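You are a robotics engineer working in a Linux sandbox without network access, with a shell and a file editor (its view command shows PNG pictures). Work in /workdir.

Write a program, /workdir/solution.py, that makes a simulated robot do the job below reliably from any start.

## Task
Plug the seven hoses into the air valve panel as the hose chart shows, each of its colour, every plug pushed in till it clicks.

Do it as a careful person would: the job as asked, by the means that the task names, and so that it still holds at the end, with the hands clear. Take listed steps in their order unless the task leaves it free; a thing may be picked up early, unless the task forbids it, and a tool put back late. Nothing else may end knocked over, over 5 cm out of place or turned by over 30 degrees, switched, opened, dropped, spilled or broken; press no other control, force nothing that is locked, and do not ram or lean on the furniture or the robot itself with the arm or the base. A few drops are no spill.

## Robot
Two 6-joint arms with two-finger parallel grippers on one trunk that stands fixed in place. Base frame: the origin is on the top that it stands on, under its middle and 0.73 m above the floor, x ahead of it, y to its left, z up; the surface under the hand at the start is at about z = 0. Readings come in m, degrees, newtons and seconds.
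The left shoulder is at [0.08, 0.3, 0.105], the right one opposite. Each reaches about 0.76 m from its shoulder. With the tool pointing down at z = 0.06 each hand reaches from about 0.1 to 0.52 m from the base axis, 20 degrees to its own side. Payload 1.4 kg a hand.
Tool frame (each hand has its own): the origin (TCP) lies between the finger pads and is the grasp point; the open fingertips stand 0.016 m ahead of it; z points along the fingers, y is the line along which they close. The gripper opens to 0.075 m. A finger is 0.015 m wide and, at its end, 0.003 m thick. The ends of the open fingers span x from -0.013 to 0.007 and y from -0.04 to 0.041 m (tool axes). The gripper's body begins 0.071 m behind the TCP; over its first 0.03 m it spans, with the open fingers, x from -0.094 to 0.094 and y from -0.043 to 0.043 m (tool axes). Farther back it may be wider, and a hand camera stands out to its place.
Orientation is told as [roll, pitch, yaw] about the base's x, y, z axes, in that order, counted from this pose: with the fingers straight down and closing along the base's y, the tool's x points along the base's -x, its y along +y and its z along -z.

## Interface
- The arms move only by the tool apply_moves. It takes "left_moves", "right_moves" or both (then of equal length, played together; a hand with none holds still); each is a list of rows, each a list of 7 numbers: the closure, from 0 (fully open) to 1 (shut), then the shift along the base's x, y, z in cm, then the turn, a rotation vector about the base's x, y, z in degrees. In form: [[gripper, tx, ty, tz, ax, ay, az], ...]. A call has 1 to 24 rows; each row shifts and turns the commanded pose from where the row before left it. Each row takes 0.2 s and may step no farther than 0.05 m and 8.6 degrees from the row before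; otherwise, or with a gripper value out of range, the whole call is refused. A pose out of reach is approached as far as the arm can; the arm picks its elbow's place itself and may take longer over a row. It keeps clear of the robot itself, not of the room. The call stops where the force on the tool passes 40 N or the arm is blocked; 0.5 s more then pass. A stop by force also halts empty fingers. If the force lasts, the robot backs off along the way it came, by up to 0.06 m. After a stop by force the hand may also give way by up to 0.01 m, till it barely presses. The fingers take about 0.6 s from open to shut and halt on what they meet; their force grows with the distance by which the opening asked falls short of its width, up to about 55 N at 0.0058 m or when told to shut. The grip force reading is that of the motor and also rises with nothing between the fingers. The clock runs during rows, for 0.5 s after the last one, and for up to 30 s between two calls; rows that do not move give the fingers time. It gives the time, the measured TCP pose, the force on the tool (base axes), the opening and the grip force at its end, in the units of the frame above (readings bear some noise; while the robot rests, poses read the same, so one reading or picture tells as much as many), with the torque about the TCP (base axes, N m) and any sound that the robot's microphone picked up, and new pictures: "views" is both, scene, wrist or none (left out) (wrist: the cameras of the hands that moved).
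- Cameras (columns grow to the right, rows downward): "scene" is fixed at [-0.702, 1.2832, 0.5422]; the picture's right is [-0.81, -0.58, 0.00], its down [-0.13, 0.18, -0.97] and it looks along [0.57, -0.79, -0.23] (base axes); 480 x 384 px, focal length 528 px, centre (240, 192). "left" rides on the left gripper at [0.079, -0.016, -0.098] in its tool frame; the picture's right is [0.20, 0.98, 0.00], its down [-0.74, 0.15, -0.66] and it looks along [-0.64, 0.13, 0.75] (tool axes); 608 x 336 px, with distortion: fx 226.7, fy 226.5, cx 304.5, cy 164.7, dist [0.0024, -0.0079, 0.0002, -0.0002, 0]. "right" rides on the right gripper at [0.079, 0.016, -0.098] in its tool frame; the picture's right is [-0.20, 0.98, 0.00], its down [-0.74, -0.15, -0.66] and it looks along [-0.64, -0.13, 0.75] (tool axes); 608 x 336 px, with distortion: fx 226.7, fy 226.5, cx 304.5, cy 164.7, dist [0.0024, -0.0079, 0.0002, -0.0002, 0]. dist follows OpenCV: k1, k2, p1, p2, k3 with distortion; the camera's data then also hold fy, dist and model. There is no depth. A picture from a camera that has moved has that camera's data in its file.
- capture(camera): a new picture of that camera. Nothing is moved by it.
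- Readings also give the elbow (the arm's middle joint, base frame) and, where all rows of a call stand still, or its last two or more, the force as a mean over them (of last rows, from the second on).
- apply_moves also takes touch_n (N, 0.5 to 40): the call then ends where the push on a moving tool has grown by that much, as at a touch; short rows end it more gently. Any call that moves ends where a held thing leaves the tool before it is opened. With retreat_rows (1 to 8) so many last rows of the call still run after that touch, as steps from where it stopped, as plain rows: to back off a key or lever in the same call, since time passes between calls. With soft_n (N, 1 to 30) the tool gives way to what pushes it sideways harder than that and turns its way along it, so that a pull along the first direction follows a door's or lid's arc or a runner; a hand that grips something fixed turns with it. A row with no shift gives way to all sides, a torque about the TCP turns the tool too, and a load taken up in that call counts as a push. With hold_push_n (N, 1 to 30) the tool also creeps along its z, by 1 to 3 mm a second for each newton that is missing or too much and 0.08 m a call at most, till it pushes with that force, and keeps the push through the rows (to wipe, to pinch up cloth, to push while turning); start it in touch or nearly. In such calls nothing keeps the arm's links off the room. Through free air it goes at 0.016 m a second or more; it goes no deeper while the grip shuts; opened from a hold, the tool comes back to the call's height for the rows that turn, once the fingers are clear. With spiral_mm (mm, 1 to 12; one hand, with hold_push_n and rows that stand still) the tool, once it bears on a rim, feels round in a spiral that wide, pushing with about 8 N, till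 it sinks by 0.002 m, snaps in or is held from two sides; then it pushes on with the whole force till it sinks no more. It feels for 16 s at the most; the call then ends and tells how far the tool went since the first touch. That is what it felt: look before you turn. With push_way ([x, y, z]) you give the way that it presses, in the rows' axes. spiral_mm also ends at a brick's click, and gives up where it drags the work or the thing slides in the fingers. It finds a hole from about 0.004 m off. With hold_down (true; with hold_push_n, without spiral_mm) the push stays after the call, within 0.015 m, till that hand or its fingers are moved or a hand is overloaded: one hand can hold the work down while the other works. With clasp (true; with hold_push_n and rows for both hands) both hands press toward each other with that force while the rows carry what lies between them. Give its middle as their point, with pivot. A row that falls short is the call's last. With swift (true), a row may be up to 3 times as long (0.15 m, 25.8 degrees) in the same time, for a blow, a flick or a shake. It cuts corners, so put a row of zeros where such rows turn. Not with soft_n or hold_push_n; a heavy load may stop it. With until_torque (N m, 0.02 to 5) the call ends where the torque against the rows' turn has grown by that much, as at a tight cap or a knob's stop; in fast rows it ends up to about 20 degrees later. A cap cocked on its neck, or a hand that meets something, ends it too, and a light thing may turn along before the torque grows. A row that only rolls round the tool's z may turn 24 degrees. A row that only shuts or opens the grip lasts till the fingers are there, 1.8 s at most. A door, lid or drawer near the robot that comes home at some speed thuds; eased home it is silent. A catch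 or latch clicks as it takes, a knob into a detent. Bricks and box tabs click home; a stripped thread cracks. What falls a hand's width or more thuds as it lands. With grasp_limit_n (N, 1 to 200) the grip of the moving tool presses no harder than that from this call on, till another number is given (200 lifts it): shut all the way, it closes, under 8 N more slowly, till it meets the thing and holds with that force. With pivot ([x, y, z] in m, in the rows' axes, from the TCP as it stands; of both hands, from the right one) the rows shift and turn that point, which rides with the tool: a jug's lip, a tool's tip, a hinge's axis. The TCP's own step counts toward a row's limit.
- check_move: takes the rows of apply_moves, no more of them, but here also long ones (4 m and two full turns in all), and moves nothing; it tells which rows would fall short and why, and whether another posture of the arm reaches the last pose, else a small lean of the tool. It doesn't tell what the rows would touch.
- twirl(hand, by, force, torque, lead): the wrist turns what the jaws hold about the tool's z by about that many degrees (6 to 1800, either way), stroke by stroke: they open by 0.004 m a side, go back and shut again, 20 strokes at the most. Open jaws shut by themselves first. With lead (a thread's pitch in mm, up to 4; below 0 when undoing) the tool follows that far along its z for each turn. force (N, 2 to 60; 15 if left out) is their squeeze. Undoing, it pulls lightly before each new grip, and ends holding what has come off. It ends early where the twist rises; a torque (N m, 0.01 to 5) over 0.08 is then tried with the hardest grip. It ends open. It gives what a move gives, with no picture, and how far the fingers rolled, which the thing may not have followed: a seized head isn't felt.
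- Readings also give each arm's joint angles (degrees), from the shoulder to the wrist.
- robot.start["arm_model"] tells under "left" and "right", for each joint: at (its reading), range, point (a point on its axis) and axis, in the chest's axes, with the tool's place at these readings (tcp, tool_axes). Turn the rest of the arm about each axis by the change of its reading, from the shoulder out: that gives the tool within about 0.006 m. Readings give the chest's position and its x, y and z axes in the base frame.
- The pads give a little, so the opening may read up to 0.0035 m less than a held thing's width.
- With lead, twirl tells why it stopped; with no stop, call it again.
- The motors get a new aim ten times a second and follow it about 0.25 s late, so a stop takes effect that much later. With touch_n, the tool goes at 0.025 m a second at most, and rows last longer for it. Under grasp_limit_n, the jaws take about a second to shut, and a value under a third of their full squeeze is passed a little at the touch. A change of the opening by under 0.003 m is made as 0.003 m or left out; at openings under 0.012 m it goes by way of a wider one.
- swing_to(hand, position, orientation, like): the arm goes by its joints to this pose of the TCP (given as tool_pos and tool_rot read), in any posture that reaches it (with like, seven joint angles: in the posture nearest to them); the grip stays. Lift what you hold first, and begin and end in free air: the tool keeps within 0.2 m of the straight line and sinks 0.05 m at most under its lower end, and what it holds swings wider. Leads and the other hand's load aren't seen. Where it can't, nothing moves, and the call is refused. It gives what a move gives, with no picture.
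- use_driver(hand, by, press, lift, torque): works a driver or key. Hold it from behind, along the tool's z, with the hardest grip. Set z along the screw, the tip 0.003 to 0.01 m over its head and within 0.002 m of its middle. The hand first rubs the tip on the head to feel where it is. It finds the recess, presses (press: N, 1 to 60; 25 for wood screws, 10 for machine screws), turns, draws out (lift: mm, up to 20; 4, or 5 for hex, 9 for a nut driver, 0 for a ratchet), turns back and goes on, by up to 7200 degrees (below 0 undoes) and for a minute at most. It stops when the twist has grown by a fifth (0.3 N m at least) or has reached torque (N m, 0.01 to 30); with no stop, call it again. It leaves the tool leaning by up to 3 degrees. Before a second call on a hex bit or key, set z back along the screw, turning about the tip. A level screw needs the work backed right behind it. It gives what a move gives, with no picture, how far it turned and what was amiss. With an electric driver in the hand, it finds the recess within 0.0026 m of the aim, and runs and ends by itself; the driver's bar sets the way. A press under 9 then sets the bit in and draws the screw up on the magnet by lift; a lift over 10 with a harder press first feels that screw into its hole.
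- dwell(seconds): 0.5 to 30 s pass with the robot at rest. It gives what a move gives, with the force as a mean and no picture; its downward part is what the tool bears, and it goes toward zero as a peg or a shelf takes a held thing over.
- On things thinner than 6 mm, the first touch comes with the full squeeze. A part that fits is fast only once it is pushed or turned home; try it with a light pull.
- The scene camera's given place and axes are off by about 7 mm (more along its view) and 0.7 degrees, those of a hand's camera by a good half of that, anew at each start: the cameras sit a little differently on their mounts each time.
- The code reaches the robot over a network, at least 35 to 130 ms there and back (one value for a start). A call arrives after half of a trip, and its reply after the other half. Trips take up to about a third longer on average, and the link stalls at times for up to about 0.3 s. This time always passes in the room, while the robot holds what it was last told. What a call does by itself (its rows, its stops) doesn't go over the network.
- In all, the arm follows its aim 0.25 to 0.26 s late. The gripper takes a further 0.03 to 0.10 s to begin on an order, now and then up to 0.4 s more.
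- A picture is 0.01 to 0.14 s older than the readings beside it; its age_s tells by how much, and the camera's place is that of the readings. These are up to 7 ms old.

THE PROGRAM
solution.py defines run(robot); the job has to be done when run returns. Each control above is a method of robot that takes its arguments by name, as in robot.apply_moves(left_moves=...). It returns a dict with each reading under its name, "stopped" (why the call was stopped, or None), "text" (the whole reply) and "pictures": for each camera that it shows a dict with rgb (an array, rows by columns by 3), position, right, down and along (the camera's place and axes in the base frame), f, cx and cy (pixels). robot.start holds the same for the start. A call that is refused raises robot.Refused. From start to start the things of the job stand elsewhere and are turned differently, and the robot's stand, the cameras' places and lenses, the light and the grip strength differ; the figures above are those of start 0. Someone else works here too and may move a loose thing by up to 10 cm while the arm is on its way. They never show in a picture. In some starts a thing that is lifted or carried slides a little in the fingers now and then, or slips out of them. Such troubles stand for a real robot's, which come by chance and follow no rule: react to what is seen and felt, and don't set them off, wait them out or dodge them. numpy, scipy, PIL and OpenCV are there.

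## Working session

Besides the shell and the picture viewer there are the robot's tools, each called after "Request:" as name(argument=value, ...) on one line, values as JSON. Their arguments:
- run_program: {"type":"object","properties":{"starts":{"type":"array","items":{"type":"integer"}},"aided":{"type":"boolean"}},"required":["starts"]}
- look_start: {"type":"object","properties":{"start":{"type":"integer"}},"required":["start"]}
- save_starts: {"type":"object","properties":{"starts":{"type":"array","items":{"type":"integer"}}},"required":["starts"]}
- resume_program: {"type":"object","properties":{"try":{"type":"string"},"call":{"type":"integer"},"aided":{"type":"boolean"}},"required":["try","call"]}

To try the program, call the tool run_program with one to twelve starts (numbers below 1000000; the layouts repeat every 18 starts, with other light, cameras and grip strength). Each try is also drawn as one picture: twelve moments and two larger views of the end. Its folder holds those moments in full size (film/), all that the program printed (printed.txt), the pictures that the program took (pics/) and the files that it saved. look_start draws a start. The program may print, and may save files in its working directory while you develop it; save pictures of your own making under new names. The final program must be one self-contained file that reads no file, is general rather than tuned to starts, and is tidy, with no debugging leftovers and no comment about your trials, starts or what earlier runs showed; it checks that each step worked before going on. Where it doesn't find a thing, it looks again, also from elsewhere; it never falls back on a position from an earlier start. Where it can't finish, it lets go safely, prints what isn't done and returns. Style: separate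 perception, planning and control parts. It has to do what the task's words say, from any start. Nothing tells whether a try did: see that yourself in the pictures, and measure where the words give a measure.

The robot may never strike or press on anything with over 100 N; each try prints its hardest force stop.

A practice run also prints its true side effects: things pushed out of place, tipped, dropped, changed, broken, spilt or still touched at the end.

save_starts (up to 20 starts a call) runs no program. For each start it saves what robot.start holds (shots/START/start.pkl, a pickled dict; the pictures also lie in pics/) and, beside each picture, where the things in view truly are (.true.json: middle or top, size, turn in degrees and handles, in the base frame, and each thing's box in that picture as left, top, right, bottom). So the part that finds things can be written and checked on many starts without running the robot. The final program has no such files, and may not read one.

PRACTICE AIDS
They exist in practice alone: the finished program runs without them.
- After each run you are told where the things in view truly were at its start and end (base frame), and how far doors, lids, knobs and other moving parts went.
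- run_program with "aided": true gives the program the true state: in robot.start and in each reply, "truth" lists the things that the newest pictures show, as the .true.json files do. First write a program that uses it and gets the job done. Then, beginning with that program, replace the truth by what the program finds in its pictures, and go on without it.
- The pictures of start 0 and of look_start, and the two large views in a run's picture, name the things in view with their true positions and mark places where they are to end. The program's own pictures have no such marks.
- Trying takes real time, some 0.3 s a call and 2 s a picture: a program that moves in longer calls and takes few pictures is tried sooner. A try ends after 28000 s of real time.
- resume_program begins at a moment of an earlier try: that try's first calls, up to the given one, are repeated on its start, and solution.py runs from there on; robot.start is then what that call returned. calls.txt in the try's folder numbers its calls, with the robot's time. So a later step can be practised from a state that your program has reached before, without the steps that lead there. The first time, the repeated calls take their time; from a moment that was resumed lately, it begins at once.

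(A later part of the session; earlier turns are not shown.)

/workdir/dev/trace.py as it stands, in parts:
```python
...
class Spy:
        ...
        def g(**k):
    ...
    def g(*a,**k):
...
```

View /workdir/v/a.png

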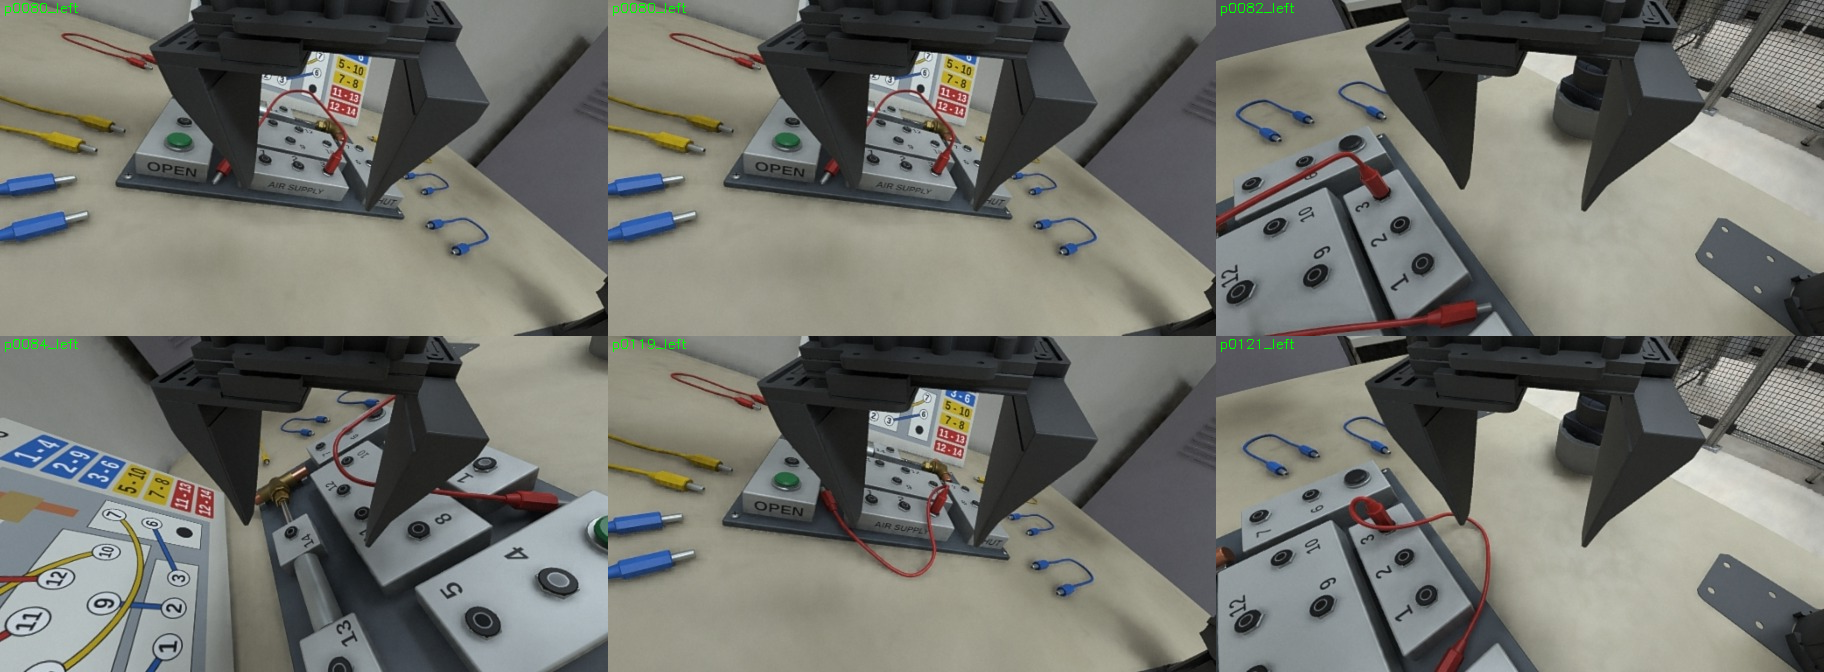

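```bash
cd /workdir && sed -n '44,56p;79,86p;110,122p;145,163p' runs/038_start78/dev.txt | cut -c1-200; cat dev/t31.py | head -40
```

```text
[77] plug_in ==== (Hose(colour='red', sockets=(12, 14)), None, 0) sim 138 real 344 pics 12
[79]   travel -> left [166.  62. 110.] h -24 lean 26 F [ 1.5 -1.5  1.9] (7.4s)
[81]   travel -> left [213.  90. 110.] h -144 lean 0 F [-1.7  2.3 -1.8] (5.4s)
[82]   find_plugs -> 2 views: red [282. 102.  21.] ax[-7.9  5.3  3.3] sc 0.78 
[82]   plug_share -> red [282. 102.  21.] None 
[82]   plug_share -> red [282. 102.  21.] 0.9606690406799316 
[83]   travel -> left [428.  88. 110.] h -120 lean 26 F [ 2.7 -1.7  1.7] (5.3s)
[84]   find_plugs -> 3 views: red [281. 102.  22.] ax[-8.1  3.9 -4.4] sc 0.92; red [281. 102.  22.] ax[-8.1  3.9 -4.4] sc 0.82 
[84]   plug_share -> red [281. 102.  22.] None 
[84]   plug_share -> red [281. 102.  22.] 0.9610006213188171 
[84]   plug_share -> red [281. 102.  22.] 0.8947699069976807 
[84]  scan -> red [281. 102.  22.] ax[-8.1  3.9 -4.4] sc 0.92 views 3 sure 1 (25.9s)
[84]  TROUBLE plug_in no red plug can be reached
[117] plug_in ==== (Hose(colour='red', sockets=(12, 14)), None, 1) sim 225 real 558 pics 20
[118]   travel -> left [166.  62. 110.] h -24 lean 26 F [ 0.4 -3.1  1.6] (5.0s)
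[120]   travel -> left [213.  90. 110.] h -144 lean 0 F [-0.4  1.7 -2.5] (4.8s)
[121]   find_plugs -> 2 views: red [297. 107.  16.] ax[9.1 4.  0.9] sc 0.93; red [297. 107.  16.] ax[9.1 4.  1.1] sc 0.88 
[121]   plug_share -> red [297. 107.  15.] 0.9055320024490356 
[121]   plug_share -> red [297. 107.  15.] None 
[121]  scan -> red [297. 107.  15.] ax[9.1 4.  0.9] sc 0.93 views 2 sure 1 (14.4s)
[121]  TROUBLE plug_in no red plug can be reached
[157] plug_in ==== (Hose(colour='red', sockets=(12, 14)), None, 2) sim 307 real 781 pics 27
[158]   travel -> left [166.  62. 110.] h -24 lean 26 F [ 0.6 -2.3  1.5] (3.7s)
[160]   travel -> left [213.  90. 110.] h -144 lean 0 F [-0.4  2.2 -1.8] (5.1s)
[161]   find_plugs -> 2 views: red [291. 105.  19.] ax[ 4.4 -2.5 -8.6] sc 0.83 
[161]   plug_share -> red [291. 105.  31.] None 
[161]   plug_share -> red [291. 105.  31.] 0.6236422061920166 
[162]   travel -> left [428.  88. 110.] h -120 lean 26 F [ 1.8 -1.2  1. ] (6.3s)
[163]   find_plugs -> 3 views: red [301. 107.  16.] ax[9.3 3.7 0.8] sc 0.92; red [301. 107.  16.] ax[9.3 3.8 0.6] sc 0.83; red [295. 107.  23.] ax[-7.9 -3.  -5.4] sc 0.58 
[163]   plug_share -> red [301. 107.  15.] 0.8711050152778625 
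[163]   plug_share -> red [301. 107.  15.] None 
[163]   plug_share -> red [301. 107.  15.] 0.6593142151832581 
[163]  scan -> red [301. 107.  15.] ax[9.3 3.7 0.8] sc 0.92 views 3 sure 1 (22.9s)
[163]  TROUBLE plug_in no red plug can be reached
[190] plug_in ==== (Hose(colour='red', sockets=(12, 14)), None, 3) sim 377 real 928 pics 35
[191]   travel -> left [143. 113. 110.] h 24 lean 26 F [ 0.4 -1.8  1.1] (3.8s)
[194]   travel -> left [181. 134. 110.] h -96 lean 26 F [ 1.4 -1.3  1.9] (5.5s)
[195]   find_plugs -> 2 views:  
[196]   travel -> left [333. 143. 150.] h -120 lean 0 F [ 0.2 -0.2  1.5] (3.9s)
[197]   find_plugs -> 3 views:  
[197]   find_plugs -> 2 views:  
[199]   travel -> left [233. -88. 110.] h 24 lean 0 F [-0.1  0.3  0.1] (8.4s)
[200]   find_plugs -> 4 views:  
[200]   find_plugs -> 2 views:  
[201]   travel -> left [381. 115. 110.] h 60 lean 0 F [-0.4 -0.6  1.5] (5.5s)
[202]   find_plugs -> 5 views: red [310. 113.  15.] ax[10.  -0.1  0.4] sc 0.94; red [310. 113.  15.] ax[10.  -0.2  0.4] sc 0.78 
[202]   plug_share -> red [310. 113.  14.] 0.8600162863731384 
[202]   plug_share -> red [310. 113.  14.] None 
[202]   plug_share -> red [310. 113.  14.] None 
[202]   plug_share -> red [310. 113.  14.] None 
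[202]   plug_share -> red [310. 113.  14.] 0.8292881846427917 
[202]  scan -> red [310. 113.  14.] ax[10.  -0.1  0.4] sc 0.94 views 5 sure 1 (40.0s)
[202]  TROUBLE plug_in no red plug can be reached
# planner on traced scans: t31.py COLOUR [every] [offset]
__name__='<run_path>'; exec(open('/workdir/dev/lib.py').read())
D=math.degrees
TR=pickle.load(open('/workdir/dev/traced.pkl','rb'))
def plan(name):
    w,anchor,plug=TR[name]; hose=w.seated[anchor]; cal=w.calibration; t=time.time()
    for p in w.plugs: p.curl=p.hose=None
    P=Planner(w,hose); cost,g=P.grasp([plug],None)
    head='%-14s a%2d span %3.0f z %2.0f tilt %2.0f apex %3.0f'%(name,anchor,1000*np.linalg.norm((plug.pose.p-w.mouth(anchor))[:2]),plug.pose.p[2]*1000,D(math.acos(-plug.axis[2])),plug.hose[:,2].max()*1000)
    if g is None: print(head,'NONE'); return
    touch=SoftThings([(plug.hose,1.0)]).cost(g.side,g.tool,g.opening)
    gap=box_distance(g.tool.local(plug.hose[:-2]),hand_model(g.side,g.opening)[0]).min()
    q=cal.joints(g.side,g.tool); c2,sw=P.swivel(g.side,g.held,g.trail,q); c3,ins=P.insertion(g.side,g.held,g.trail,q); held=g.held; ws=''; ol=g.trail.outlet
    if c2<c3:
        tool,held,tip=sw.pose(w,g.held,1.0); q0=q; q=cal.joints(g.side,tool); c3,ins=P.insertion(g.side,held,g.trail,q)
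        ws='| %s %.0f>%.0f'%('W%s'%(sw.spot.place*1000).round().astype(int),D(sw.slope),D(sw.angle))
        ws+=' sl %.0f %.0f'%(1000*w.held_slack(anchor,*sw.pose(w,g.held,0)[:2],ol),1000*w.held_slack(anchor,tool,held,ol))
        ws+=' WIND' if P.winding_cost(g.side,q0,cal.joints(g.side,sw.pose(w,g.held,0)[0]),ol) else ''
    print(head,'| %4.1f'%cost,g.side[0],'phi %3.0f lean %2.0f'%(D(hold_angle(g.held)),D(math.acos(-g.tool.R[2,2]))),'o%.0f ol%+d touch %.1f gap %2.0f'%(g.opening*1000,ol,touch,gap*1000),ws,
          'NOINS' if ins is None else '| ins %d %.1f sl %.0f %s'%(ins.socket,c3,1000*w.held_slack(anchor,ins.tool(w,held),held,ol),'WIND' if P.winding_cost(g.side,q,cal.joints(g.side,ins.tool(w,held)),ol) else ''),'%.0fs'%(time.time()-t),flush=True)
if sys.argv[0].endswith('t31.py'):
    names=[n for n in TR if n.startswith(sys.argv[1])]
    for n in names[int(sys.argv[3]) if sys.argv[3:] else 0::int(sys.argv[2]) if sys.argv[2:] else 1]: plan(n)
```

```bash
cd /workdir && cat > dev/t40.py <<'E'
# landing statistics: first plug insertions and what became of the free plug
import re,glob,sys,math,numpy as np
SOCK={1: (-82, 42), 2: (-82, 0), 3: (-82, -42), 4: (-35, 135), 5: (10, 135), 6: (-35, -135),7: (10, -135), 8: (-2, 66), 9: (-20, 0), 10: (-2, -66), 11: (24, 22), 12: (24, -22),13: (95, 125), 14: (95, -5)}
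num=lambda s:[float(x) for x in re.findall(r'-?\d+\.?\d*',s)]
rows=[]
for d in sorted(sum([glob.glob('/workdir/runs/%s_*'%p) for p in sys.argv[2:]],[])):
    try: L=open(d+'/dev.txt').read().split('\n')
    except: continue
    blocks=[];pan=None
    for l in L:
        if 'find_panel ->' in l: pan=num(l.split('views')[1])[:2]
        if 'plug_in ====' in l: blocks.append([l])
        elif blocks: blocks[-1].append(l)
    for a,b in zip(blocks,blocks[1:]):
        ins=[l for l in a if re.search(r' insert \d',l)]
        if not ins or not any('insert -> True' in l for l in a) or 'land None' in ins[-1]: continue
        col=re.search(r"colour='(\w+)'",a[0]).group(1)
        if not col.startswith(sys.argv[1]): continue
        m=re.search(r'insert (\d+) \[(.*?)\].*land \[(.*?)\] curl (\w+)',ins[-1]); s=int(m.group(1)); tool=np.array(num(m.group(2))[:2]); land=np.array(num(m.group(3))[:2])
        sc=[l for l in b if ' scan -> ' in l]
        if not sc: continue
        tr=[l for l in b if 'TROUBLE' in l]
        took=any('take ->' in l for l in b)
        out='OK' if not tr else ('took; ' if took else '')+tr[0].split('TROUBLE')[1][:45]
        m2=re.search(r'scan -> \w+ \[(.*?)\] ax\[(.*?)\]',sc[0])
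        ang=lambda v:math.degrees(math.atan2(v[1],v[0]))
        pl=land-tool
        if m2:
            p=np.array(num(m2.group(1))); ax=np.array(num(m2.group(2))); v=p[:2]-tool
            got='got %4.0f@%4.0f z%2.0f axdir %4.0f axz %4.1f'%(np.linalg.norm(v),ang(v),p[2],(ang(ax)-ang(v)+180)%360-180,ax[2])
        else: got='not found'
        cu=m.group(4); rel='' if cu=='None' else '%4.0f'%((float(cu)-ang(pl)+180)%360-180)
        rows.append((s,'%-9s s%2d %s plan %3.0f@%4.0f curl%+5s %s | %s'%(d.split('/')[-1].replace('_start',':'),s,'U' if any(' unplug ' in l for l in a) else ' ',np.linalg.norm(pl),ang(pl),rel,got,out)))
for s,r in sorted(rows): print(r)
E
python3 dev/t40.py red 036 037 038
```

```text
038:72    s 1   plan 164@ 120 curl  -15 got  128@ 113 z 9 axdir  -44 axz -2.5 | OK
038:76    s 1   plan 166@-134 curl  -31 got   78@-161 z11 axdir   69 axz -3.3 | OK
038:78    s 1 U plan 164@ 164 curl    1 got   61@  63 z14 axdir  -63 axz  0.4 |  plug_in no red plug can be reached
038:72    s 2 U plan 166@-166 curl  -14 got   47@ 138 z24 axdir    1 axz -8.7 |  take the fingers did not close on the plug's
038:79    s 2   plan 164@-135 curl   15 got  180@ -97 z19 axdir  -37 axz -6.3 | OK
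038:81    s 2 U plan 163@ 135 curl   30 got  124@  69 z41 axdir -110 axz  0.1 |  take the red plug keeps moving away
038:81    s 2 U plan 167@ 135 curl    0 not found |  plug_in the other plug of the hose in socket
038:72    s 3 U plan 166@-179 curl  -16 got   45@ 143 z27 axdir  171 axz -6.8 |  take the red plug has moved
038:73    s 3   plan 165@ 133 curl      got   62@  72 z42 axdir   36 axz -0.1 | OK
038:78    s 3   plan 163@ 133 curl  -13 got  125@  90 z22 axdir   65 axz -4.4 |  plug_in no red plug can be reached
038:78    s 3 U plan 163@ 134 curl    1 got  131@  83 z15 axdir  -59 axz  0.9 |  plug_in no red plug can be reached
038:78    s 3 U plan 163@-135 curl  -45 got  155@ 162 z 7 axdir  -33 axz  0.2 | OK
038:78    s 3 U plan 164@ 135 curl  -15 got  131@  82 z15 axdir  -60 axz  0.8 |  plug_in no red plug can be reached
038:78    s 3 U plan 165@ 134 curl   31 got  128@  89 z15 axdir  -58 axz  0.6 |  plug_in no red plug can be reached
038:81    s 3   plan 163@ 136 curl   -1 not found |  plug_in the other plug of the hose in socket
038:85    s 3   plan 164@-120 curl    0 got  172@ -93 z12 axdir  -39 axz -3.5 | took;  run the left arm was held up
038:74    s 5 U plan 165@  90 curl   30 got   91@  97 z19 axdir  -31 axz -6.2 |  take the fingers did not close on the plug's
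038:75    s 5   plan 165@  59 curl  -14 got  158@  57 z 8 axdir  -31 axz -1.1 | OK
038:80    s 5   plan 165@  59 curl  -14 got  154@  52 z10 axdir  -32 axz -2.7 | OK
038:82    s 5   plan 167@ 150 curl    0 got  118@ 139 z14 axdir   51 axz -2.1 | OK
038:72    s 6 U plan 164@ 150 curl  -15 got   56@ 129 z38 axdir  113 axz  3.1 |  take the red plug has moved
038:72    s 6 U plan 166@ 149 curl    1 not found |  plug_in the other plug of the hose in socket
038:72    s 6 U plan 167@ 150 curl  -15 not found |  plug_in the other plug of the hose in socket
038:76    s 6 U plan 166@ 179 curl   16 got   92@ 167 z18 axdir  -45 axz -6.2 |  run the right arm was held up
038:81    s 6 U plan 163@ 150 curl    0 got  179@ 153 z 7 axdir  -44 axz -0.2 | OK
038:77    s 7   plan 165@-135 curl   15 got   76@-115 z 7 axdir  -57 axz  0.5 | OK
038:72    s13   plan 164@  74 curl  -14 got  157@  82 z15 axdir  -44 axz -4.6 |  take the fingers did not close on the plug's
038:73    s13   plan 165@ 135 curl   15 got  120@ 138 z15 axdir  -46 axz -4.9 | OK
038:74    s13   plan 164@ 120 curl   30 got  105@ 133 z13 axdir   62 axz -3.7 | took;  stand_up the plug did not turn between the f
038:74    s13   plan 166@  90 curl  -15 got  180@  92 z 9 axdir  -31 axz -2.1 | took;  run the left arm was held up
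038:75    s13   plan 165@  74 curl  -14 got  169@  83 z10 axdir  -31 axz -2.8 | OK
038:76    s13   plan 166@ 119 curl   16 got  204@ 156 z14 axdir  -20 axz -4.2 | took;  stand_up the plug did not turn between the f
038:77    s13   plan 167@ 105 curl  -15 got   91@ 104 z11 axdir  -64 axz -3.1 | OK
038:78    s13   plan 165@  90 curl  -15 got  169@  90 z 8 axdir  -34 axz -1.3 | OK
038:79    s13   plan 165@  89 curl  -14 got  168@  87 z10 axdir  -32 axz -2.9 | OK
038:80    s13   plan 161@  90 curl      got  101@  70 z10 axdir   45 axz -2.9 | OK
038:81    s13   plan 165@  74 curl    1 got  165@  90 z10 axdir  -33 axz -2.6 | OK
038:82    s13   plan 163@  90 curl  -60 got  149@  88 z11 axdir   33 axz -3.1 | took;  stand_up the plug did not turn between the f
038:85    s13   plan 165@  75 curl      got   58@ 108 z18 axdir  -63 axz -5.8 | took;  stand_up the plug did not turn between the f
```

```bash
cd /workdir && cat dev/t10.py dev/lib.py | head -90; python3 dev/t40.py yellow 038; python3 dev/t40.py blue 038
```

```text
exec(open('dev/lib.py').read())
PL=pickle.load(open('dev/plugs.pkl','rb'))
D=math.degrees
def step(w,hose,plugs,anchor,tag):
    cal=w.calibration; t=time.time(); P=Planner(w,hose)
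    cost,g=P.grasp(plugs,None)
    if g is None: print('   ',tag,hose,'NONE',[p.pose.p.round(2) for p in plugs]); return
    touch=0 if g.plug.hose is None else SoftThings([(g.plug.hose,1.0)]).cost(g.side,g.tool,g.opening)
    o=w.partner(g.plug); w.forget(g.plug,o); P=Planner(w,hose)
    q=cal.joints(g.side,g.tool); c2,sw=P.swivel(g.side,g.held,g.trail,q); c3,ins=P.insertion(g.side,g.held,g.trail,q); held=g.held; ws=''; ol=g.trail.outlet
    if c2<c3:
        tool,held,tip=sw.pose(w,g.held,1.0); q=cal.joints(g.side,tool); c3,ins=P.insertion(g.side,held,g.trail,q)
        ws='| %s %.0f>%.0f'%('W%s'%(sw.spot.place*1000).round().astype(int),D(sw.slope),D(sw.angle))
        if anchor: ws+=' sl %.0f %.0f'%(1000*w.held_slack(anchor,*sw.pose(w,g.held,0)[:2],ol),1000*w.held_slack(anchor,tool,held,ol))
    if ins is None: print('   ',tag,hose,'NOINS %.1f'%cost); return
    if V or cost>(9 if anchor else 14):
        land='' if ins.landing is None else 'curl %s land %.0f'%(ins.curl,np.angle(complex(*(ins.landing-w.mouth(ins.socket))[:2]),deg=True)%360)
        print('   ',tag,hose.colour[0],'%.1f'%cost,g.side[0],'phi %.0f lean %.0f'%(D(hold_angle(g.held)),D(math.acos(-g.tool.R[2,2]))),'o%.0f touch %.1f'%(g.opening*1000,touch) if anchor else '',ws,'| ins',ins.socket,'%.1f'%c3,land if not anchor else 'sl %.0f'%(1000*w.held_slack(anchor,ins.tool(w,held),held,ol)),'WIND' if P.winding_cost(g.side,q,cal.joints(g.side,ins.tool(w,held)),ol) else '','%.0fs'%(time.time()-t))
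    w.seated[ins.socket]=hose
    return ins
V=sys.argv[1]=='v'
if sys.argv[0].endswith('t10.py'):
  for s in map(int,sys.argv[3:]):
    st,cal,W,T=calibrated(s); w=World(cal)
    dots=[d for v in W for d in find_chart_dots(v,cal.panel)]
    w.dot=np.median(dots,0) if dots else None
    w.plugs=[Plug(c,Pose(p,R)) for c,p,R in PL[s]]
    print('==',s,cal.panel.p[:2])
    for hose in CHART:
        if hose.colour[0] in sys.argv[2]:
          ins=step(w,hose,w.loose(hose.colour),None,'1')
          if ins is not None and ins.landing is not None:
            way=unit((ins.landing-w.mouth(ins.socket))*(1,1,0))
            p=Plug(hose.colour,plug_pose(ins.landing,way-0.25*UP) if hose.colour!='blue' else plug_pose(ins.landing+0.016*UP,-UP))
            p.hose=hose_curve(w.outlet(ins.socket),UP,p.rear,-p.axis,HOSE_LENGTHS[hose.colour])
            step(w,hose,[p],ins.socket,'2')
            if ins.socket not in hose.sockets and len(w.ends(hose))==2:
                del w.seated[ins.socket]
                step(w,hose,[Plug(hose.colour,w.seat(ins.socket))],w.ends(hose)[0],'3')
        else:
            pr=[p for p in w.pairs() if p[0].colour==hose.colour]
            if pr: w.forget(*pr[0])
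        for n in w.ends(hose): del w.seated[n]
        for n in hose.sockets: w.seated[n]=hose
import pickle,glob,sys,time,json
exec(''.join(open(f).read() for f in sorted(glob.glob('/workdir/src/[a-z]_*.py'))))
np.set_printoptions(suppress=True,precision=2,linewidth=170)
def rq(r,h): return np.delete(np.array(r[h+'_joint angles']),2)
def rpose(r,h): return Pose(np.array(r[h+'_tool_pos']),Rotation.from_euler('xyz',r[h+'_tool_rot'],degrees=True).as_matrix()@np.diag([-1.,1,-1]))
import types
_m=types.ModuleType('<run_path>'); _m.__dict__.update(globals()); sys.modules['<run_path>']=_m
def loadck(p): return pickle.load(open('/workdir/runs/'+p,'rb'))
def calls(run): return {c[0]:c for c in pickle.load(open(f'/workdir/runs/{run}/calls.pkl','rb'))}
def zoom(view,centre,half,sc,marks=(),flip=True):
    "crop around a 3D point; marks = list of (points3d, bgr)"
    c=np.rint(view.project(centre)).astype(int); hw,hh=(half,half) if np.isscalar(half) else half
    M=np.array([[sc,0,-(c[0]-hw)*sc+(sc-1)/2],[0,sc,-(c[1]-hh)*sc+(sc-1)/2]],float)
    im=cv2.warpAffine(np.ascontiguousarray(view.rgb[...,::-1]),M,(int(2*hw*sc),int(2*hh*sc)),flags=cv2.INTER_CUBIC)
    for pts,col in marks:
        for p in view.project(np.atleast_2d(pts)):
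            q=M@np.r_[p,1]; cv2.circle(im,(int(round(q[0])),int(round(q[1]))),1,col,-1)
    return im[::-1,::-1].copy() if flip else im
def plugpts(view,P):
    pts=plug_outline(view,P)[0]
    ring=np.array([heading(a) for a in np.arange(12)*np.pi/6])*STEM_RADIUS+UP*STEM_END
    return P.apply(np.vstack([pts,ring]))
def held_at(p,phi):
    a=np.array([math.cos(phi),0,math.sin(phi)]); y=np.array([0,1.,0]); return Pose(np.array(p,float),np.column_stack([np.cross(y,a),y,a]))
def survey(s):
    st,o=pickle.load(open(glob.glob(f'/workdir/runs/0[12][019]_start{s}/survey.pkl')[0],'rb'))
    kin={h:Kinematics(h,st['arm_model'][h],st['chest position']) for h in SIDES}
    mounts={h:read_pose(st,h).inverse()@View(st['pictures'][h]).pose for h in SIDES}
    cal=Calibration(kin,mounts)
    for h in SIDES: assert cal.see_fingers(h,View(st['pictures'][h]),0.075)
    V=[];T={}
    for h,q,w,pic,tr in o:
        v=View(pic); v=v.cut_off(gripper_horizon(v.at(cal.mount(h)),h,w)); V.append((h,q,v))
        for t in tr: T[(t['name'],tuple(np.round(t['centre'],2)))]=t
    return st,cal,V,list(T.values())
def calibrated(s):
    st,cal,V,T=survey(s); cal.state,cal.covariance,cal.last_q=pickle.load(open('/workdir/dev/cals.pkl','rb'))[s]
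    W=[]
    for h,q,v in V:
        cal.arm_moved(h,q); cal.see_panel(h,q,v,()); W.append(v.at(cal.camera(h,q)))
    return st,cal,W,T
def loadall(f):
    out=[]
    with open(f,'rb') as h:
        while True:
            try: out.append(pickle.load(h))
038:73    s 5   plan 226@ 104 curl   31 got   89@ 101 z10 axdir  -54 axz -2.7 | OK
038:74    s 5   plan 227@ 119 curl   16 got  165@ 109 z 9 axdir   46 axz -2.3 | OK
038:75    s 5   plan 223@ 106 curl   44 got  215@ 104 z 7 axdir   25 axz  0.0 | OK
038:76    s 5   plan 225@ 105 curl   15 got  142@  95 z 7 axdir   45 axz  0.1 | OK
038:77    s 5   plan 227@ 104 curl   46 got  231@  66 z 7 axdir  -17 axz -0.6 | OK
038:78    s 5   plan 227@ 119 curl   31 got  232@ 114 z10 axdir   32 axz  3.3 | OK
038:79    s 5   plan 226@ 119 curl   16 got  102@ 117 z13 axdir  -59 axz -2.6 | OK
038:80    s 5   plan 223@  29 curl  -29 got  201@  27 z 7 axdir  -26 axz -0.1 | OK
038:81    s 5   plan 226@ 105 curl   15 got  159@ 100 z 7 axdir  -37 axz  0.0 | took;  plug_in the plug could not be brought uprigh
038:82    s 5   plan 226@ 135 curl   30 got  237@ 121 z 7 axdir   24 axz -0.1 | OK
038:85    s 5   plan 226@ 135 curl  -15 got  202@ 122 z 7 axdir  -33 axz  0.2 | OK
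038:73    s 7   plan 222@ 180 curl  -15 got  206@-180 z 7 axdir  -30 axz -0.2 | took;  plug_in the plug could not be brought uprigh
038:74    s 7   plan 224@ -75 curl   15 got  171@ -68 z 7 axdir   35 axz  0.1 | took;  stand_up the plug did not turn between the f
038:75    s 7   plan 224@ 149 curl   16 got   70@-124 z11 axdir -119 axz -0.1 |  take the yellow plug keeps moving away
038:75    s 7 U plan 225@-104 curl  -61 got  199@ -90 z 7 axdir  -45 axz -0.0 | OK
038:77    s 7   plan 226@ 150 curl   60 got  219@ 159 z11 axdir   16 axz -3.0 | took;  run the left arm was held up
038:77    s 7 U plan 224@ 151 curl   14 got  156@ 164 z 7 axdir -121 axz -0.3 | OK
038:78    s 7   plan 225@ 180 curl   45 got  160@-157 z 8 axdir   51 axz -1.4 |  take the fingers did not close on the plug's
038:79    s 7   plan 224@ -74 curl   14 got  179@ -65 z 7 axdir   31 axz  0.2 | OK
038:80    s 7   plan 224@ 180 curl  -15 got  149@-161 z 7 axdir  -47 axz  0.1 | OK
038:81    s 7   plan 224@ 149 curl  -14 got   49@ 104 z41 axdir -142 axz -0.9 |  plug_in no yellow plug can be reached
038:81    s 7 U plan 227@ 150 curl  -15 got  164@ 163 z13 axdir   63 axz -3.8 | OK
038:82    s 7   plan 226@ -89 curl  -16 got  143@ -78 z 7 axdir  -49 axz  0.0 | OK
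038:85    s 7   plan 224@-136 curl  -29 got  106@ -98 z10 axdir  -64 axz -2.9 | OK
038:73    s 1   plan  60@-168 curl    3 got   50@-146 z26 axdir -134 axz -9.7 | OK
038:75    s 1   plan  59@ 165 curl      got   59@ 123 z19 axdir   55 axz -6.4 | took;  run the left arm was held up
038:79    s 1   plan  60@ 161 curl    4 got  106@ 133 z 7 axdir  -30 axz  0.2 | OK
038:80    s 1   plan  61@ 164 curl   16 got   72@-152 z13 axdir  -66 axz -4.0 | OK
038:82    s 1   plan  60@ 150 curl   -0 got   49@  52 z26 axdir -131 axz -6.1 |  take the fingers did not close on the plug's
038:73    s 2   plan  59@ 163 curl    2 got   85@ 140 z 8 axdir  -38 axz -1.1 | OK
038:74    s 2   plan  59@ 163 curl    2 got   44@ 175 z24 axdir -112 axz -8.6 | OK
038:75    s 2   plan  59@ 163 curl    2 got   44@ 176 z22 axdir -117 axz -7.8 | OK
038:77    s 2   plan  60@-179 curl   -1 got   72@-137 z26 axdir    2 axz -10.0 | OK
038:79    s 2   plan  60@ 165 curl   -0 got  109@ 170 z16 axdir  -52 axz -5.2 | took;  stand_up the plug did not turn between the f
038:80    s 2   plan  60@ 164 curl    1 got   45@ 179 z24 axdir -120 axz -8.5 | took;  measure_held the plug does not sit well in t
038:82    s 2   plan  60@ 133 curl    2 got   85@ 110 z25 axdir   60 axz -9.2 |  take the fingers did not close on the plug's
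038:85    s 2   plan  60@-149 curl   -1 got   83@-112 z25 axdir  -61 axz -9.2 |  take the blue plug keeps moving away
038:73    s 3   plan  60@ 165 curl    0 got  102@ 151 z10 axdir   58 axz -2.6 | took;  plug_in the plug could not be brought uprigh
038:80    s 3   plan  59@-165 curl    0 got  108@-171 z14 axdir   52 axz -4.2 | took;  stand_up the plug did not turn between the f
038:85    s 3   plan  61@-166 curl    1 got   98@-144 z17 axdir  -53 axz -3.1 | OK
038:77    s 4   plan  59@ 104 curl    1 not found |  plug_in the other plug of the hose in socket
```

```bash
cd /workdir && cat > dev/t41.py <<'E'
# swivels: short sequence and outcome
import re,glob,sys,numpy as np
num=lambda s:[float(x) for x in re.findall(r'-?\d+\.?\d*',s)]
rows=[]
for d in sorted(sum([glob.glob('/workdir/runs/%s_*'%p) for p in sys.argv[1:]],[])):
    L=open(d+'/dev.txt').read().split('\n'); col=''
    for i,l in enumerate(L):
        if 'plug_in ====' in l: col=re.search(r"colour='(\w)",l).group(1)
        m=re.search(r'^\[(\d+)\]\s+stand_up (\w+) \[(.*?)\] sense (\S+) slope (\d+) end (\d+)',l)
        if not m: continue
        phis=[];short=None;tr='';unc=''
        for k in L[i+1:i+25]:
            if re.search(r' (insert|stand_up|put_down) [\w\[]',k) and 'TROUBLE' not in k: break
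            if 'UNCLEAR' in k and short: unc='?'
            mm=re.search(r'measure_held -> .*phi (\S+) along (\S+) w (\S+).*tilt (\S+) \(est (\S+)\)',k)
            if mm: phis.append(mm.groups())
            if 'lean short' in k: short=[num(x) for x in re.findall(r'\[(.*?)\]',k.split('lean short')[1])]; g=k.split('grip')[1]
            if 'TROUBLE' in k: tr=k.split('TROUBLE')[1][10:40]
        if not phis: continue
        end=int(m.group(6)); s=int(m.group(4))
        over=-(float(phis[1][0])-end)*s if len(phis)>1 else None
        rows.append((s,int(m.group(5)),999 if over is None else over,'%s:%-4s%s %s %s%s %4s>%d s%s | %s | z%s | over %s%s al %s %s'%(d.split('start')[1],m.group(1),col,m.group(2)[0],'+' if s>0 else '-',m.group(5),phis[0][0],end,g.split()[0] if short else '',' '.join('%.0f'%x[0] for x in short or []),'%.0f'%short[-1][2] if short else '',None if over is None else int(over),unc,phis[-1][1],tr)))
for r in sorted(rows): print(r[-1])
E
python3 dev/t41.py 038 | cut -c1-130
```

```text
77:93  r i -14  -19>80 s4.2 | -0 -4 -7 | z6 | over 1 al -9.4 
76:732 y w -14  -20>70 s6.2 | 4 3 2 0 -4 -5 | z-0 | over 6 al -8.7 
75:531 y i -25    1>70 s6.7 | 7 4 2 1 | z2 | over -18 al -10.8 
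73:19  r w -25   10>80 s6.5 | 4 2 1 | z1 | over -14 al -11.6 
78:480 y w -25   10>80 s6.9 | 7 3 2 1 | z-1 | over -14 al -8.6 
74:386 y w -25   10>80 s6.4 | 3 2 | z0 | over -13 al -10.1 
78:521 y w -25    1>80 s6.5 | 9 5 2 1 | z-0 | over -12 al -8.7 
76:246 r i -25    3>80 s7.1 | 12 9 4 3 0 -6 | z-2 | over -11 al -3.4 
77:293 y w -25    0>80 s5.0 | 1 -1 | z0 | over -11 al -9.6 
73:61  r w -25  -12>60 s3.8 | 8 3 1 0 | z-5 | over -10 al -9.1 
82:439 y w -25    0>80 s8.2 | 10 8 6 1 -0 | z4 | over -8 al -7.8 
73:578 b w -25   55>80 s7.0 | -0 -1 | z2 | over -4 al -8.5 
77:664 b w -25   31>80 s5.9 | -0 -2 | z3 | over -3 al -7.6 
82:649 b w -25    0>90 s9.0 | 11 8 2 1 | z5 | over -3? al -7.5 
85:541 b w -25    0>80 s6.3 | 6 4 1 0 | z2 | over 2 al -11.4 
82:533 b w -25   -0>70 s7.5 | 5 4 3 -0 -2 | z4 | over 3 al -10.6 
77:587 b w -25    1>80 s5.3 | 2 -1 -3 | z4 | over 5 al -8.3 
76:692 y w -25    0>80 s6.4 | 4 3 3 -1 -3 -4 | z1 | over 8 al -9.8 
77:411 y w -25   47>90 s4.5 | -4 -5 | z8 | over 9? al -5.7 
80:378 y i -25   -0>70 s5.8 | 0 -3 -5 -8 | z-1 | over 11? al -12.7 
82:347 y w -25    1>80 s5.3 | 13 12 8 4 -0 -8 | z3 | over 11 al -5.4 
85:502 y i -25    1>80 s6.7 | 8 7 3 -2 -10 | z8 | over 11? al -8.5 
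74:427 y w -25   10>80 s7.2 | 4 2 0 -4 -7 | z4 | over 15 al -7.9 
85:661 b w -25   -0>90 s6.7 | 6 6 5 1 -1 -4 | z4 | over 25? al -9.1 
81:602 y w -25   10>80 s6.9 | 4 1 -3 -5 -10 | z3 | over 34? al -9.2 
82:390 y w -25   11>80 s9.1 | 6 5 4 -0 -4 -10 | z3 | over 40? al -13.6 
76:612 r w -25   -0>90 s0.5 | 22 22 21 20 20 -25 | z10 | over None al -8.9 the plug did not turn between 
79:19  r w -25    0>80 s7.1 | 4 3 1 -3 -4 | z-4 | over None? al -10.3 
74:662 b w -40   57>90 s6.2 | 1 -0 | z3 | over -9 al -9.7 
79:260 y w -40   56>80 s6.4 | 0 0 | z2 | over -6 al -8.3 
73:254 y w -40   53>80 s6.4 | 1 -0 | z4 | over -4 al -9.6 
75:682 b w -40   58>90 s5.8 | -3 -3 | z3 | over 2 al -8.8 
79:544 b w -40   55>90 s7.2 | -2 -4 | z5 | over 5 al -8.9 
79:672 b w -40   58>80 s7.6 | -4 -6 | z3 | over 11 al -7.8 
76:640 r i -40    8>90 s5.7 | 3 2 -0 -4 -9 | z6 | over 23? al -11.0 
76:581 r i -40    5>90 s6.6 | 14 12 8 3 -4 -15 | z10 | over None al -8.6 the plug did not turn between 
77:472 y i -40    8>90 s38.6 | -12 | z5 | over None al -10.7 eft arm was held up
77:624 b i -55   42>80 s8.8 | 6 3 -0 -1 | z3 | over -16 al -4.2 
82:605 b i -55   30>70 s4.1 | 3 2 | z2 | over -16 al -9.0 
74:708 b i -55   30>90 s6.4 | 5 3 -0 -1 | z4 | over -14 al -4.7 
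73:202 r i -55   31>90 s3.5 | 1 -2 -4 | z8 | over -13 al -4.8 
80:496 b i -55   32>90 s8.4 | 6 4 0 -2 -3 | z4 | over -11 al -3.5 
82:614 b i -55   53>90 s8.8 | 4 3 3 1 | z-1 | over -11 al -8.1 
85:602 b i -55   34>70 s4.9 | 1 -0 | z1 | over -11 al -7.5 
85:714 b i -55   16>80 s6.3 | 3 3 1 | z-2 | over -11 al -11.4 
79:94  r i -55   41>80 s4.1 | -1 -2 | z1 | over -9 al -5.0 
75:267 y i -55   10>70 s5.8 | 5 4 2 0 | z4 | over -8 al -9.7 
73:512 y i -55   37>70 s6.9 | 4 3 1 | z2 | over -6 al -9.6 
80:540 b i -55   22>80 s6.2 | 8 3 1 -1 | z4 | over -6 al -10.6 
75:543 y i -55   56>70 s9.2 | 1 1 | z-4 | over -2? al -11.0 
77:551 y i -55   44>80 s8.5 | -1 -1 | z-2 | over 3? al -7.4 
81:685 y i -55   34>90 s5.6 | 1 -3 -6 -8 | z7 | over 9 al -10.9 
75:630 b i -55   35>90 s6.5 | 13 8 4 -1 -7 | z6 | over 11? al -9.8 
75:771 b i -55    8>70 s7.5 | 5 2 -1 -6 -7 | z-0 | over 11? al -5.1 
80:639 b i -55   11>70 s8.2 | 3 1 -1 -5 -7 | z-0 | over 13 al -7.2 
79:736 b i -55    1>70 s7.1 | 4 3 2 0 -4 -8 | z2 | over 16 al -8.1 
79:295 y i -55   10>80 s7.9 | 3 -0 -3 -6 -11 | z2 | over 34? al -11.8 
73:708 b i -70   46>80 s6.3 | 2 1 | z1 | over -17 al -5.1 
73:72  r i -70   50>80 s5.9 | 1 -0 | z6 | over -17 al -8.1 
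77:497 y w -70   60>80 s5.0 | 2 -0 | z-3 | over -11 al -6.9 
77:350 y i -70   66>80 s8.3 | 4 3 3 1 | z-7 | over -6 al -8.0 
76:347 r i -70   50>70 s8.3 | -0 -1 | z-1 | over -5 al -4.9 
80:400 y i -70   49>70 s6.3 | -2 -4 | z-2 | over 6 al -11.3 
78:672 y w +14  160>70 s6.3 | 5 4 3 1 | z2 | over -9 al -6.6 
79:624 b w +14  170>90 s6.5 | 2 0 | z3 | over -6 al -5.5 
73:621 b w +14  170>80 s6.6 | 6 6 5 3 1 -2 | z-2 | over 2 al -4.0 
79:599 b w +14  169>90 s6.0 | -13 -17 | z2 | over None al -9.2 the plug did not turn between 
73:782 b w +25  161>70 s5.3 | 6 4 2 2 | z-1 | over -15 al -1.8 
73:454 y w +25  170>70 s5.4 | 5 3 2 | z1 | over -14 al -7.4 
85:349 y w +25  170>80 s5.4 | 11 7 3 2 | z4 | over -14 al -8.6 
85:440 y w +25  170>70 s4.4 | 3 1 | z3 | over -12 al -8.9 
80:752 b w +25  170>70 s5.2 | 3 2 1 | z-0 | over -11 al -8.9 
77:202 r w +25  171>80 s5.4 | 4 2 0 | z-3 | over -10 al -11.3 
81:498 y w +25  169>70 s4.8 | 4 3 2 0 | z2 | over -10 al -8.8 
74:603 y w +25  170>70 s6.5 | 5 3 2 | z2 | over -9 al -6.8 
80:294 y w +25  170>80 s4.9 | 3 2 | z-1 | over -9 al -5.9 
81:405 y w +25  170>80 s4.8 | 4 2 | z-2 | over -9 al -9.5 
82:489 y w +25  170>80 s6.6 | 15 14 10 3 2 | z2 | over -9 al -6.8 
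78:571 y w +25  170>80 s6.5 | 4 3 2 | z-1 | over -8 al -10.0 
81:551 y w +25  170>70 s5.3 | 4 3 1 | z2 | over -8 al -6.3 
81:446 y w +25  170>70 s5.1 | 4 2 0 | z2 | over -6 al -8.2 
73:739 b w +25  170>90 s5.3 | 3 0 -1 | z-5 | over -2 al -12.1 
74:510 y w +25  170>80 s6.1 | 3 3 1 | z-3 | over -2? al -9.8 
79:158 r w +25  160>80 s6.8 | 4 2 -2 -3 | z-6 | over 2 al -11.8 
80:454 b w +25  170>80 s6.1 | 1 -1 | z0 | over 2 al -9.7 
77:538 y w +25  170>80 s4.4 | 1 -2 -4 -4 | z0 | over 3 al -12.4 
79:391 y w +25  170>70 s6.3 | 2 -2 -4 | z2 | over 3 al -6.6 
80:334 y w +25  170>80 s5.0 | 3 1 -3 -5 | z-2 | over 3 al -9.7 
80:681 b w +25  171>90 s5.4 | 2 0 -4 -5 | z-3 | over 3 al -10.9 
73:411 y w +25  171>80 s5.8 | 3 0 -3 -4 | z-0 | over 4 al -10.0 
75:222 y w +25  170>80 s4.7 | 3 0 -3 -4 | z-0 | over 4 al -9.7 
75:584 b w +25  170>80 s5.3 | 3 1 -2 -4 | z-1 | over 4 al -9.0 
79:348 y w +25  170>80 s5.5 | 4 3 -1 -3 | z-1 | over 4 al -10.1 
80:589 b w +25  171>80 s5.3 | 3 -0 -3 -4 | z-4 | over 4 al -8.8 
76:44  r w +25  170>80 s6.4 | 4 2 -1 -3 | z-1 | over 6 al -9.2 
76:788 y w +25  170>80 s5.4 | 5 3 0 -2 -3 | z-1 | over 6? al -11.6 
73:662 b w +25  170>80 s6.0 | 4 1 -2 -4 | z-1 | over 7 al -9.4 
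75:350 y w +25  170>80 s4.4 | 2 0 -3 -5 | z-1 | over 10? al -9.7 
85:398 y w +25  170>80 s7.8 | 6 6 4 2 -1 -4 | z2 | over 10 al -5.9 
73:290 y w +25  170>80 s7.6 | 5 4 3 0 -2 -6 | z2 | over 15 al -5.6 
77:388 y w +25  171>80 s5.4 | 1 -3 -6 -8 | z0 | over 15 al -9.7 
77:337 y w +25  170>80 s6.4 | 4 4 1 -2 -5 -8 | z2 | over 16 al -8.5 
74:744 b w +25  170>80 s5.9 | 1 -1 -4 -7 | z4 | over 18 al -10.0 
80:224 y w +25  171>80 s6.6 | 3 1 -2 -4 -8 | z2 | over 19 al -9.7 
74:651 b w +25  170>80 s6.4 | 1 -1 -4 -6 | z3 | over 20 al -9.5 
75:671 b w +25  169>80 s4.7 | -0 -3 -5 -8 | z3 | over 21 al -10.3 
79:531 b w +25  170>80 s6.8 | 3 0 -2 -4 -8 | z0 | over 21 al -9.6 
79:661 b w +25  171>80 s5.9 | 0 -2 -4 -7 | z2 | over 23 al -8.8 
79:247 y w +25  170>80 s6.8 | 4 3 1 -3 -5 -9 | z1 | over 24 al -9.5 
73:241 y w +25  170>80 s6.3 | 5 3 -0 -3 -5 -8 | z1 | over 25 al -9.9 
73:565 b w +25  169>80 s7.7 | 5 3 -1 -3 -5 -9 | z1 | over 30 al -9.2 
73:499 y w +25  171>70 s6.6 | 3 2 -0 -3 -5 -10 | z3 | over 33 al -9.9 
73:155 r w +25  170>80 s6.7 | 2 0 | z2 | over None al -11.9 
74:573 y w +25  171>70 s5.6 | 0 0 | z3 | over None al -14.8 the plug did not turn between 
75:734 b w +25  171>80 s8.3 | 18 | z-20 | over None al -3.0 eft arm was held up
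80:727 b w +25  172>70 s9.0 | -9 -12 | z-2 | over None al -10.0 the plug did not turn between 
85:674 b w +40  115>90 s6.5 | 0 -1 | z-1 | over -3 al -8.0 
81:614 y w +40  114>80 s6.1 | -2 -3 | z2 | over 9 al -9.1 
77:421 y w +55   99>80 s8.7 | 0 -0 | z3 | over -15 al -10.7 
73:164 r w +70   88>70 s6.6 | 2 1 | z1 | over -17 al -9.7 
80:762 b w +70   81>60 s9.3 | 3 2 | z-1 | over -16 al -8.9 
81:468 y w +70   77>60 s8.2 | 2 2 | z3 | over -16 al -8.5 
81:456 y w +70   78>60 s8.0 | 4 4 3 2 2 | z1 | over -15 al -8.0 
81:509 y w +70   78>60 s8.8 | 5 4 3 2 2 | z1 | over -15 al -9.0 
81:521 y w +70   75>60 s9.0 | 3 2 2 | z-1 | over -15 al -9.0 
73:464 y i +70   85>70 s10.2 | 1 0 | z5 | over -14 al -7.5 
73:794 b w +70   85>70 s6.3 | 2 1 | z2 | over -13 al -2.0 
73:804 b w +70   84>70 s6.4 | 2 2 | z3 | over -13 al -2.2 
81:561 y w +70   79>60 s5.7 | 3 2 | z-1 | over -12 al -6.6 
85:450 y w +70   81>60 s6.4 | 3 3 1 | z1 | over -11 al -9.2 
73:473 y i +70   82>70 s6.0 | -1 -1 | z9 | over -10 al -7.5 
74:449 y i +70   82>60 s6.4 | 0 0 | z0 | over -10 al -8.5 
82:403 y i +70  120>80 s6.9 | 3 0 -0 | z1 | over -10 al -11.7 
74:613 y w +70   81>60 s6.6 | 4 3 2 1 | z-2 | over -8 al -7.4 
79:554 b w +70   95>80 s6.4 | -0 -1 | z2 | over -8 al -10.5 
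74:440 y w +70   94>80 s6.1 | -1 -2 | z4 | over -2 al -8.5 
76:543 r w +70   87>70 s5.9 | -2 -2 | z1 | over 1 al -10.5 
79:682 b w +70   90>70 s7.2 | -1 -2 | z4 | over 5 al -8.4 
79:307 y i +70  114>80 s6.7 | -0 -2 | z-0 | over 6 al -11.3 
80:389 y w +70   87>60 s6.2 | -0 -2 -5 -9 | z5 | over 11 al -12.2 
79:33  r w +70   62>70 s7.1 | -4 -4 | z4 | over None al -8.8 
```

```bash
cd /workdir && for s in 74 82 85 79 80; do grep -B9 "did not turn" runs/038_start$s/dev.txt | grep -v "look moved\|travel ->\|STOP" | cut -c1-190; echo; done | grep -v "^--"
```

```text
[57]   find_again -> True red [389. 223.  13.] ax[-8.9 -2.6 -3.7] sc 0.96 drop 0.0 err [-1.5 -0.1  0.4]  (1.7s)
[59]  take -> p[11.6  0.  11.9] phi 10 along -11.2 w 12.4 (20.3s)
[59]  stand_up inner [ 28. 110.] sense -1 slope 40 end 80
[61]   measure_held -> p[11.6  0.  11.9] phi 10 along -11.2 w 12.4  
[65]   lean short [-2.7 -1.1  0.6] [-17.2  -2.8  -0.6] grip 43.5 w 0.0
[68]   TROUBLE stand_up the plug did not turn between the fingers
[571]   find_again -> True yellow [ 438. -273.    7.] ax[ 8.5 -5.2  0.1] sc 0.72 drop -1.3 err [ 0.8 -2.2  0.4] | truth d[ 1. -0. -1.] tilt 90 (est 89) (3.4s)
[573]  take -> p[-13.9  -0.   14.1] phi 171 along -14.8 w 12.0 (23.5s)
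[573]  stand_up wall [-105. -152.] sense 1 slope 25 end 70
[575]   measure_held -> p[-13.9   0.   14.1] phi 171 along -14.8 w 12.0 | truth d[-1. -0.  1.] tilt 64 (est 67) 
[579]   lean short [0.5 4.4 2.5] [0.2 4.3 2.7] grip 5.6 w 12.6
[582]   points_back -> True 
[582]   TROUBLE stand_up the plug did not turn between the fingers

[258]   find_again -> True red [465.  -3.  11.] ax[-4.9  8.3 -2.5] sc 0.98 drop 0.0 err [  0.9  -0.6 -47. ]  
[260]   find_again -> True red [466.  -4.  11.] ax[-4.9  8.3 -2.6] sc 0.98 drop 0.0 err [ 1.1 -0.7  1.6]  
[262]  take -> p[ 9.6 -0.   9.1] phi 1 along -9.1 w 12.2 (13.1s)
[262]  stand_up inner [ 28. 110.] sense -1 slope 40 end 80
[264]   measure_held -> p[7.6 0.  9. ] phi 1 along -7.1 w 12.2  
[272]   lean short [13.2  0.6  4.1] [11.9 -0.4  4.3] [11.1 -0.2  4.7] [ 9.7 -0.3  4.6] [-2.3  1.4  4.3] [-12.7   2.1   4.8] grip 5.8 w 12.7
[275]   TROUBLE stand_up the plug did not turn between the fingers

[194]   find_again -> True red [519. 491.   6.] ax[ 4.7 -8.8  0. ] sc 0.94 drop 1.6 err [-1.1  1.  -4.4]  
[198]  take -> p[-8.7 -0.  16. ] phi 170 along -10.0 w 11.6 (25.2s)
[198]  stand_up wall [107. 144.] sense 1 slope 25 end 80
[200]   measure_held -> p[-8.7  0.  16. ] phi 170 along -10.0 w 11.6  
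[205]   lean short [-5.7 -2.1 -0.8] [-9.  -1.4 -0.9] grip 9.3 w 12.4
[208]   points_back -> True 
[208]   TROUBLE stand_up the plug did not turn between the fingers
[271]   find_again -> True red [441. 398.  18.] ax[ 5.6  5.8 -6. ] sc 0.89 drop -0.5 err [ 3.  -3.6  1.5]  
[273]  take -> p[-7.  -0.  14.9] phi 169 along -8.3 w 12.4 (31.2s)
[273]  stand_up wall [ 18. 162.] sense 1 slope 25 end 90
[276]   measure_held -> p[-5.1  0.  14.5] phi 169 along -6.3 w 12.4  
[283]   lean short [ 3.1 -0.5  0.1] [ 2.8 -0.6  0.1] [ 2.6 -0.7  0.2] [ 2.1 -0.3  0.5] [ 1.7 -0.5  0.3] grip 6.2 w 13.2
[286]   points_back -> True 
[286]   TROUBLE stand_up the plug did not turn between the fingers

[594]   find_again -> True blue [176.  41.  16.] ax[-4.3  7.5 -5. ] sc 1.00 drop 0.0 err [ 14.2  -0.1 -43.3] | truth d[ 1. -2.  0.] tilt 57 (est 60) (1.9s)
[597]   find_again -> True blue [175.  42.  16.] ax[-4.3  7.5 -5.1] sc 1.00 drop 0.0 err [-1.   1.   1.4] | truth d[ 2. -3.  0.] tilt 57 (est 59) (1.8s)
[599]  take -> p[-6.8 -0.  10.3] phi 169 along -7.2 w 11.9 (21.8s)
[599]  stand_up wall [-105.   57.] sense 1 slope 14 end 90
[602]   measure_held -> p[-8.8  0.  10.7] phi 169 along -9.2 w 11.9 | truth d[-5.  1.  4.] tilt 75 (est 76) 
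[606]   lean short [-13.    3.1   1.5] [-17.2   1.8   1.8] grip 6.0 w 12.7
[609]   TROUBLE stand_up the plug did not turn between the fingers

[725]   find_again -> True blue [176. -40.  14.] ax[-5.  -8.1 -3.2] sc 0.94 drop 0.0 err [ 2.  -1.7  0.5] | truth d[1. 3. 0.] tilt 64 (est 71) 
[727]  take -> p[-7.4  0.  12. ] phi 172 along -8.0 w 12.6 (21.0s)
[727]  stand_up wall [-105. -110.] sense 1 slope 25 end 70
[730]   measure_held -> p[-9.4  0.  12.3] phi 172 along -10.0 w 12.6 | truth d[-4.  0.  5.] tilt 62 (est 66) 
[734]   lean short [-9.  -1.8 -2. ] [-12.   -2.4  -1.6] grip 9.0 w 13.3
[737]   points_back -> True 
[737]   TROUBLE stand_up the plug did not turn between the fingers
```

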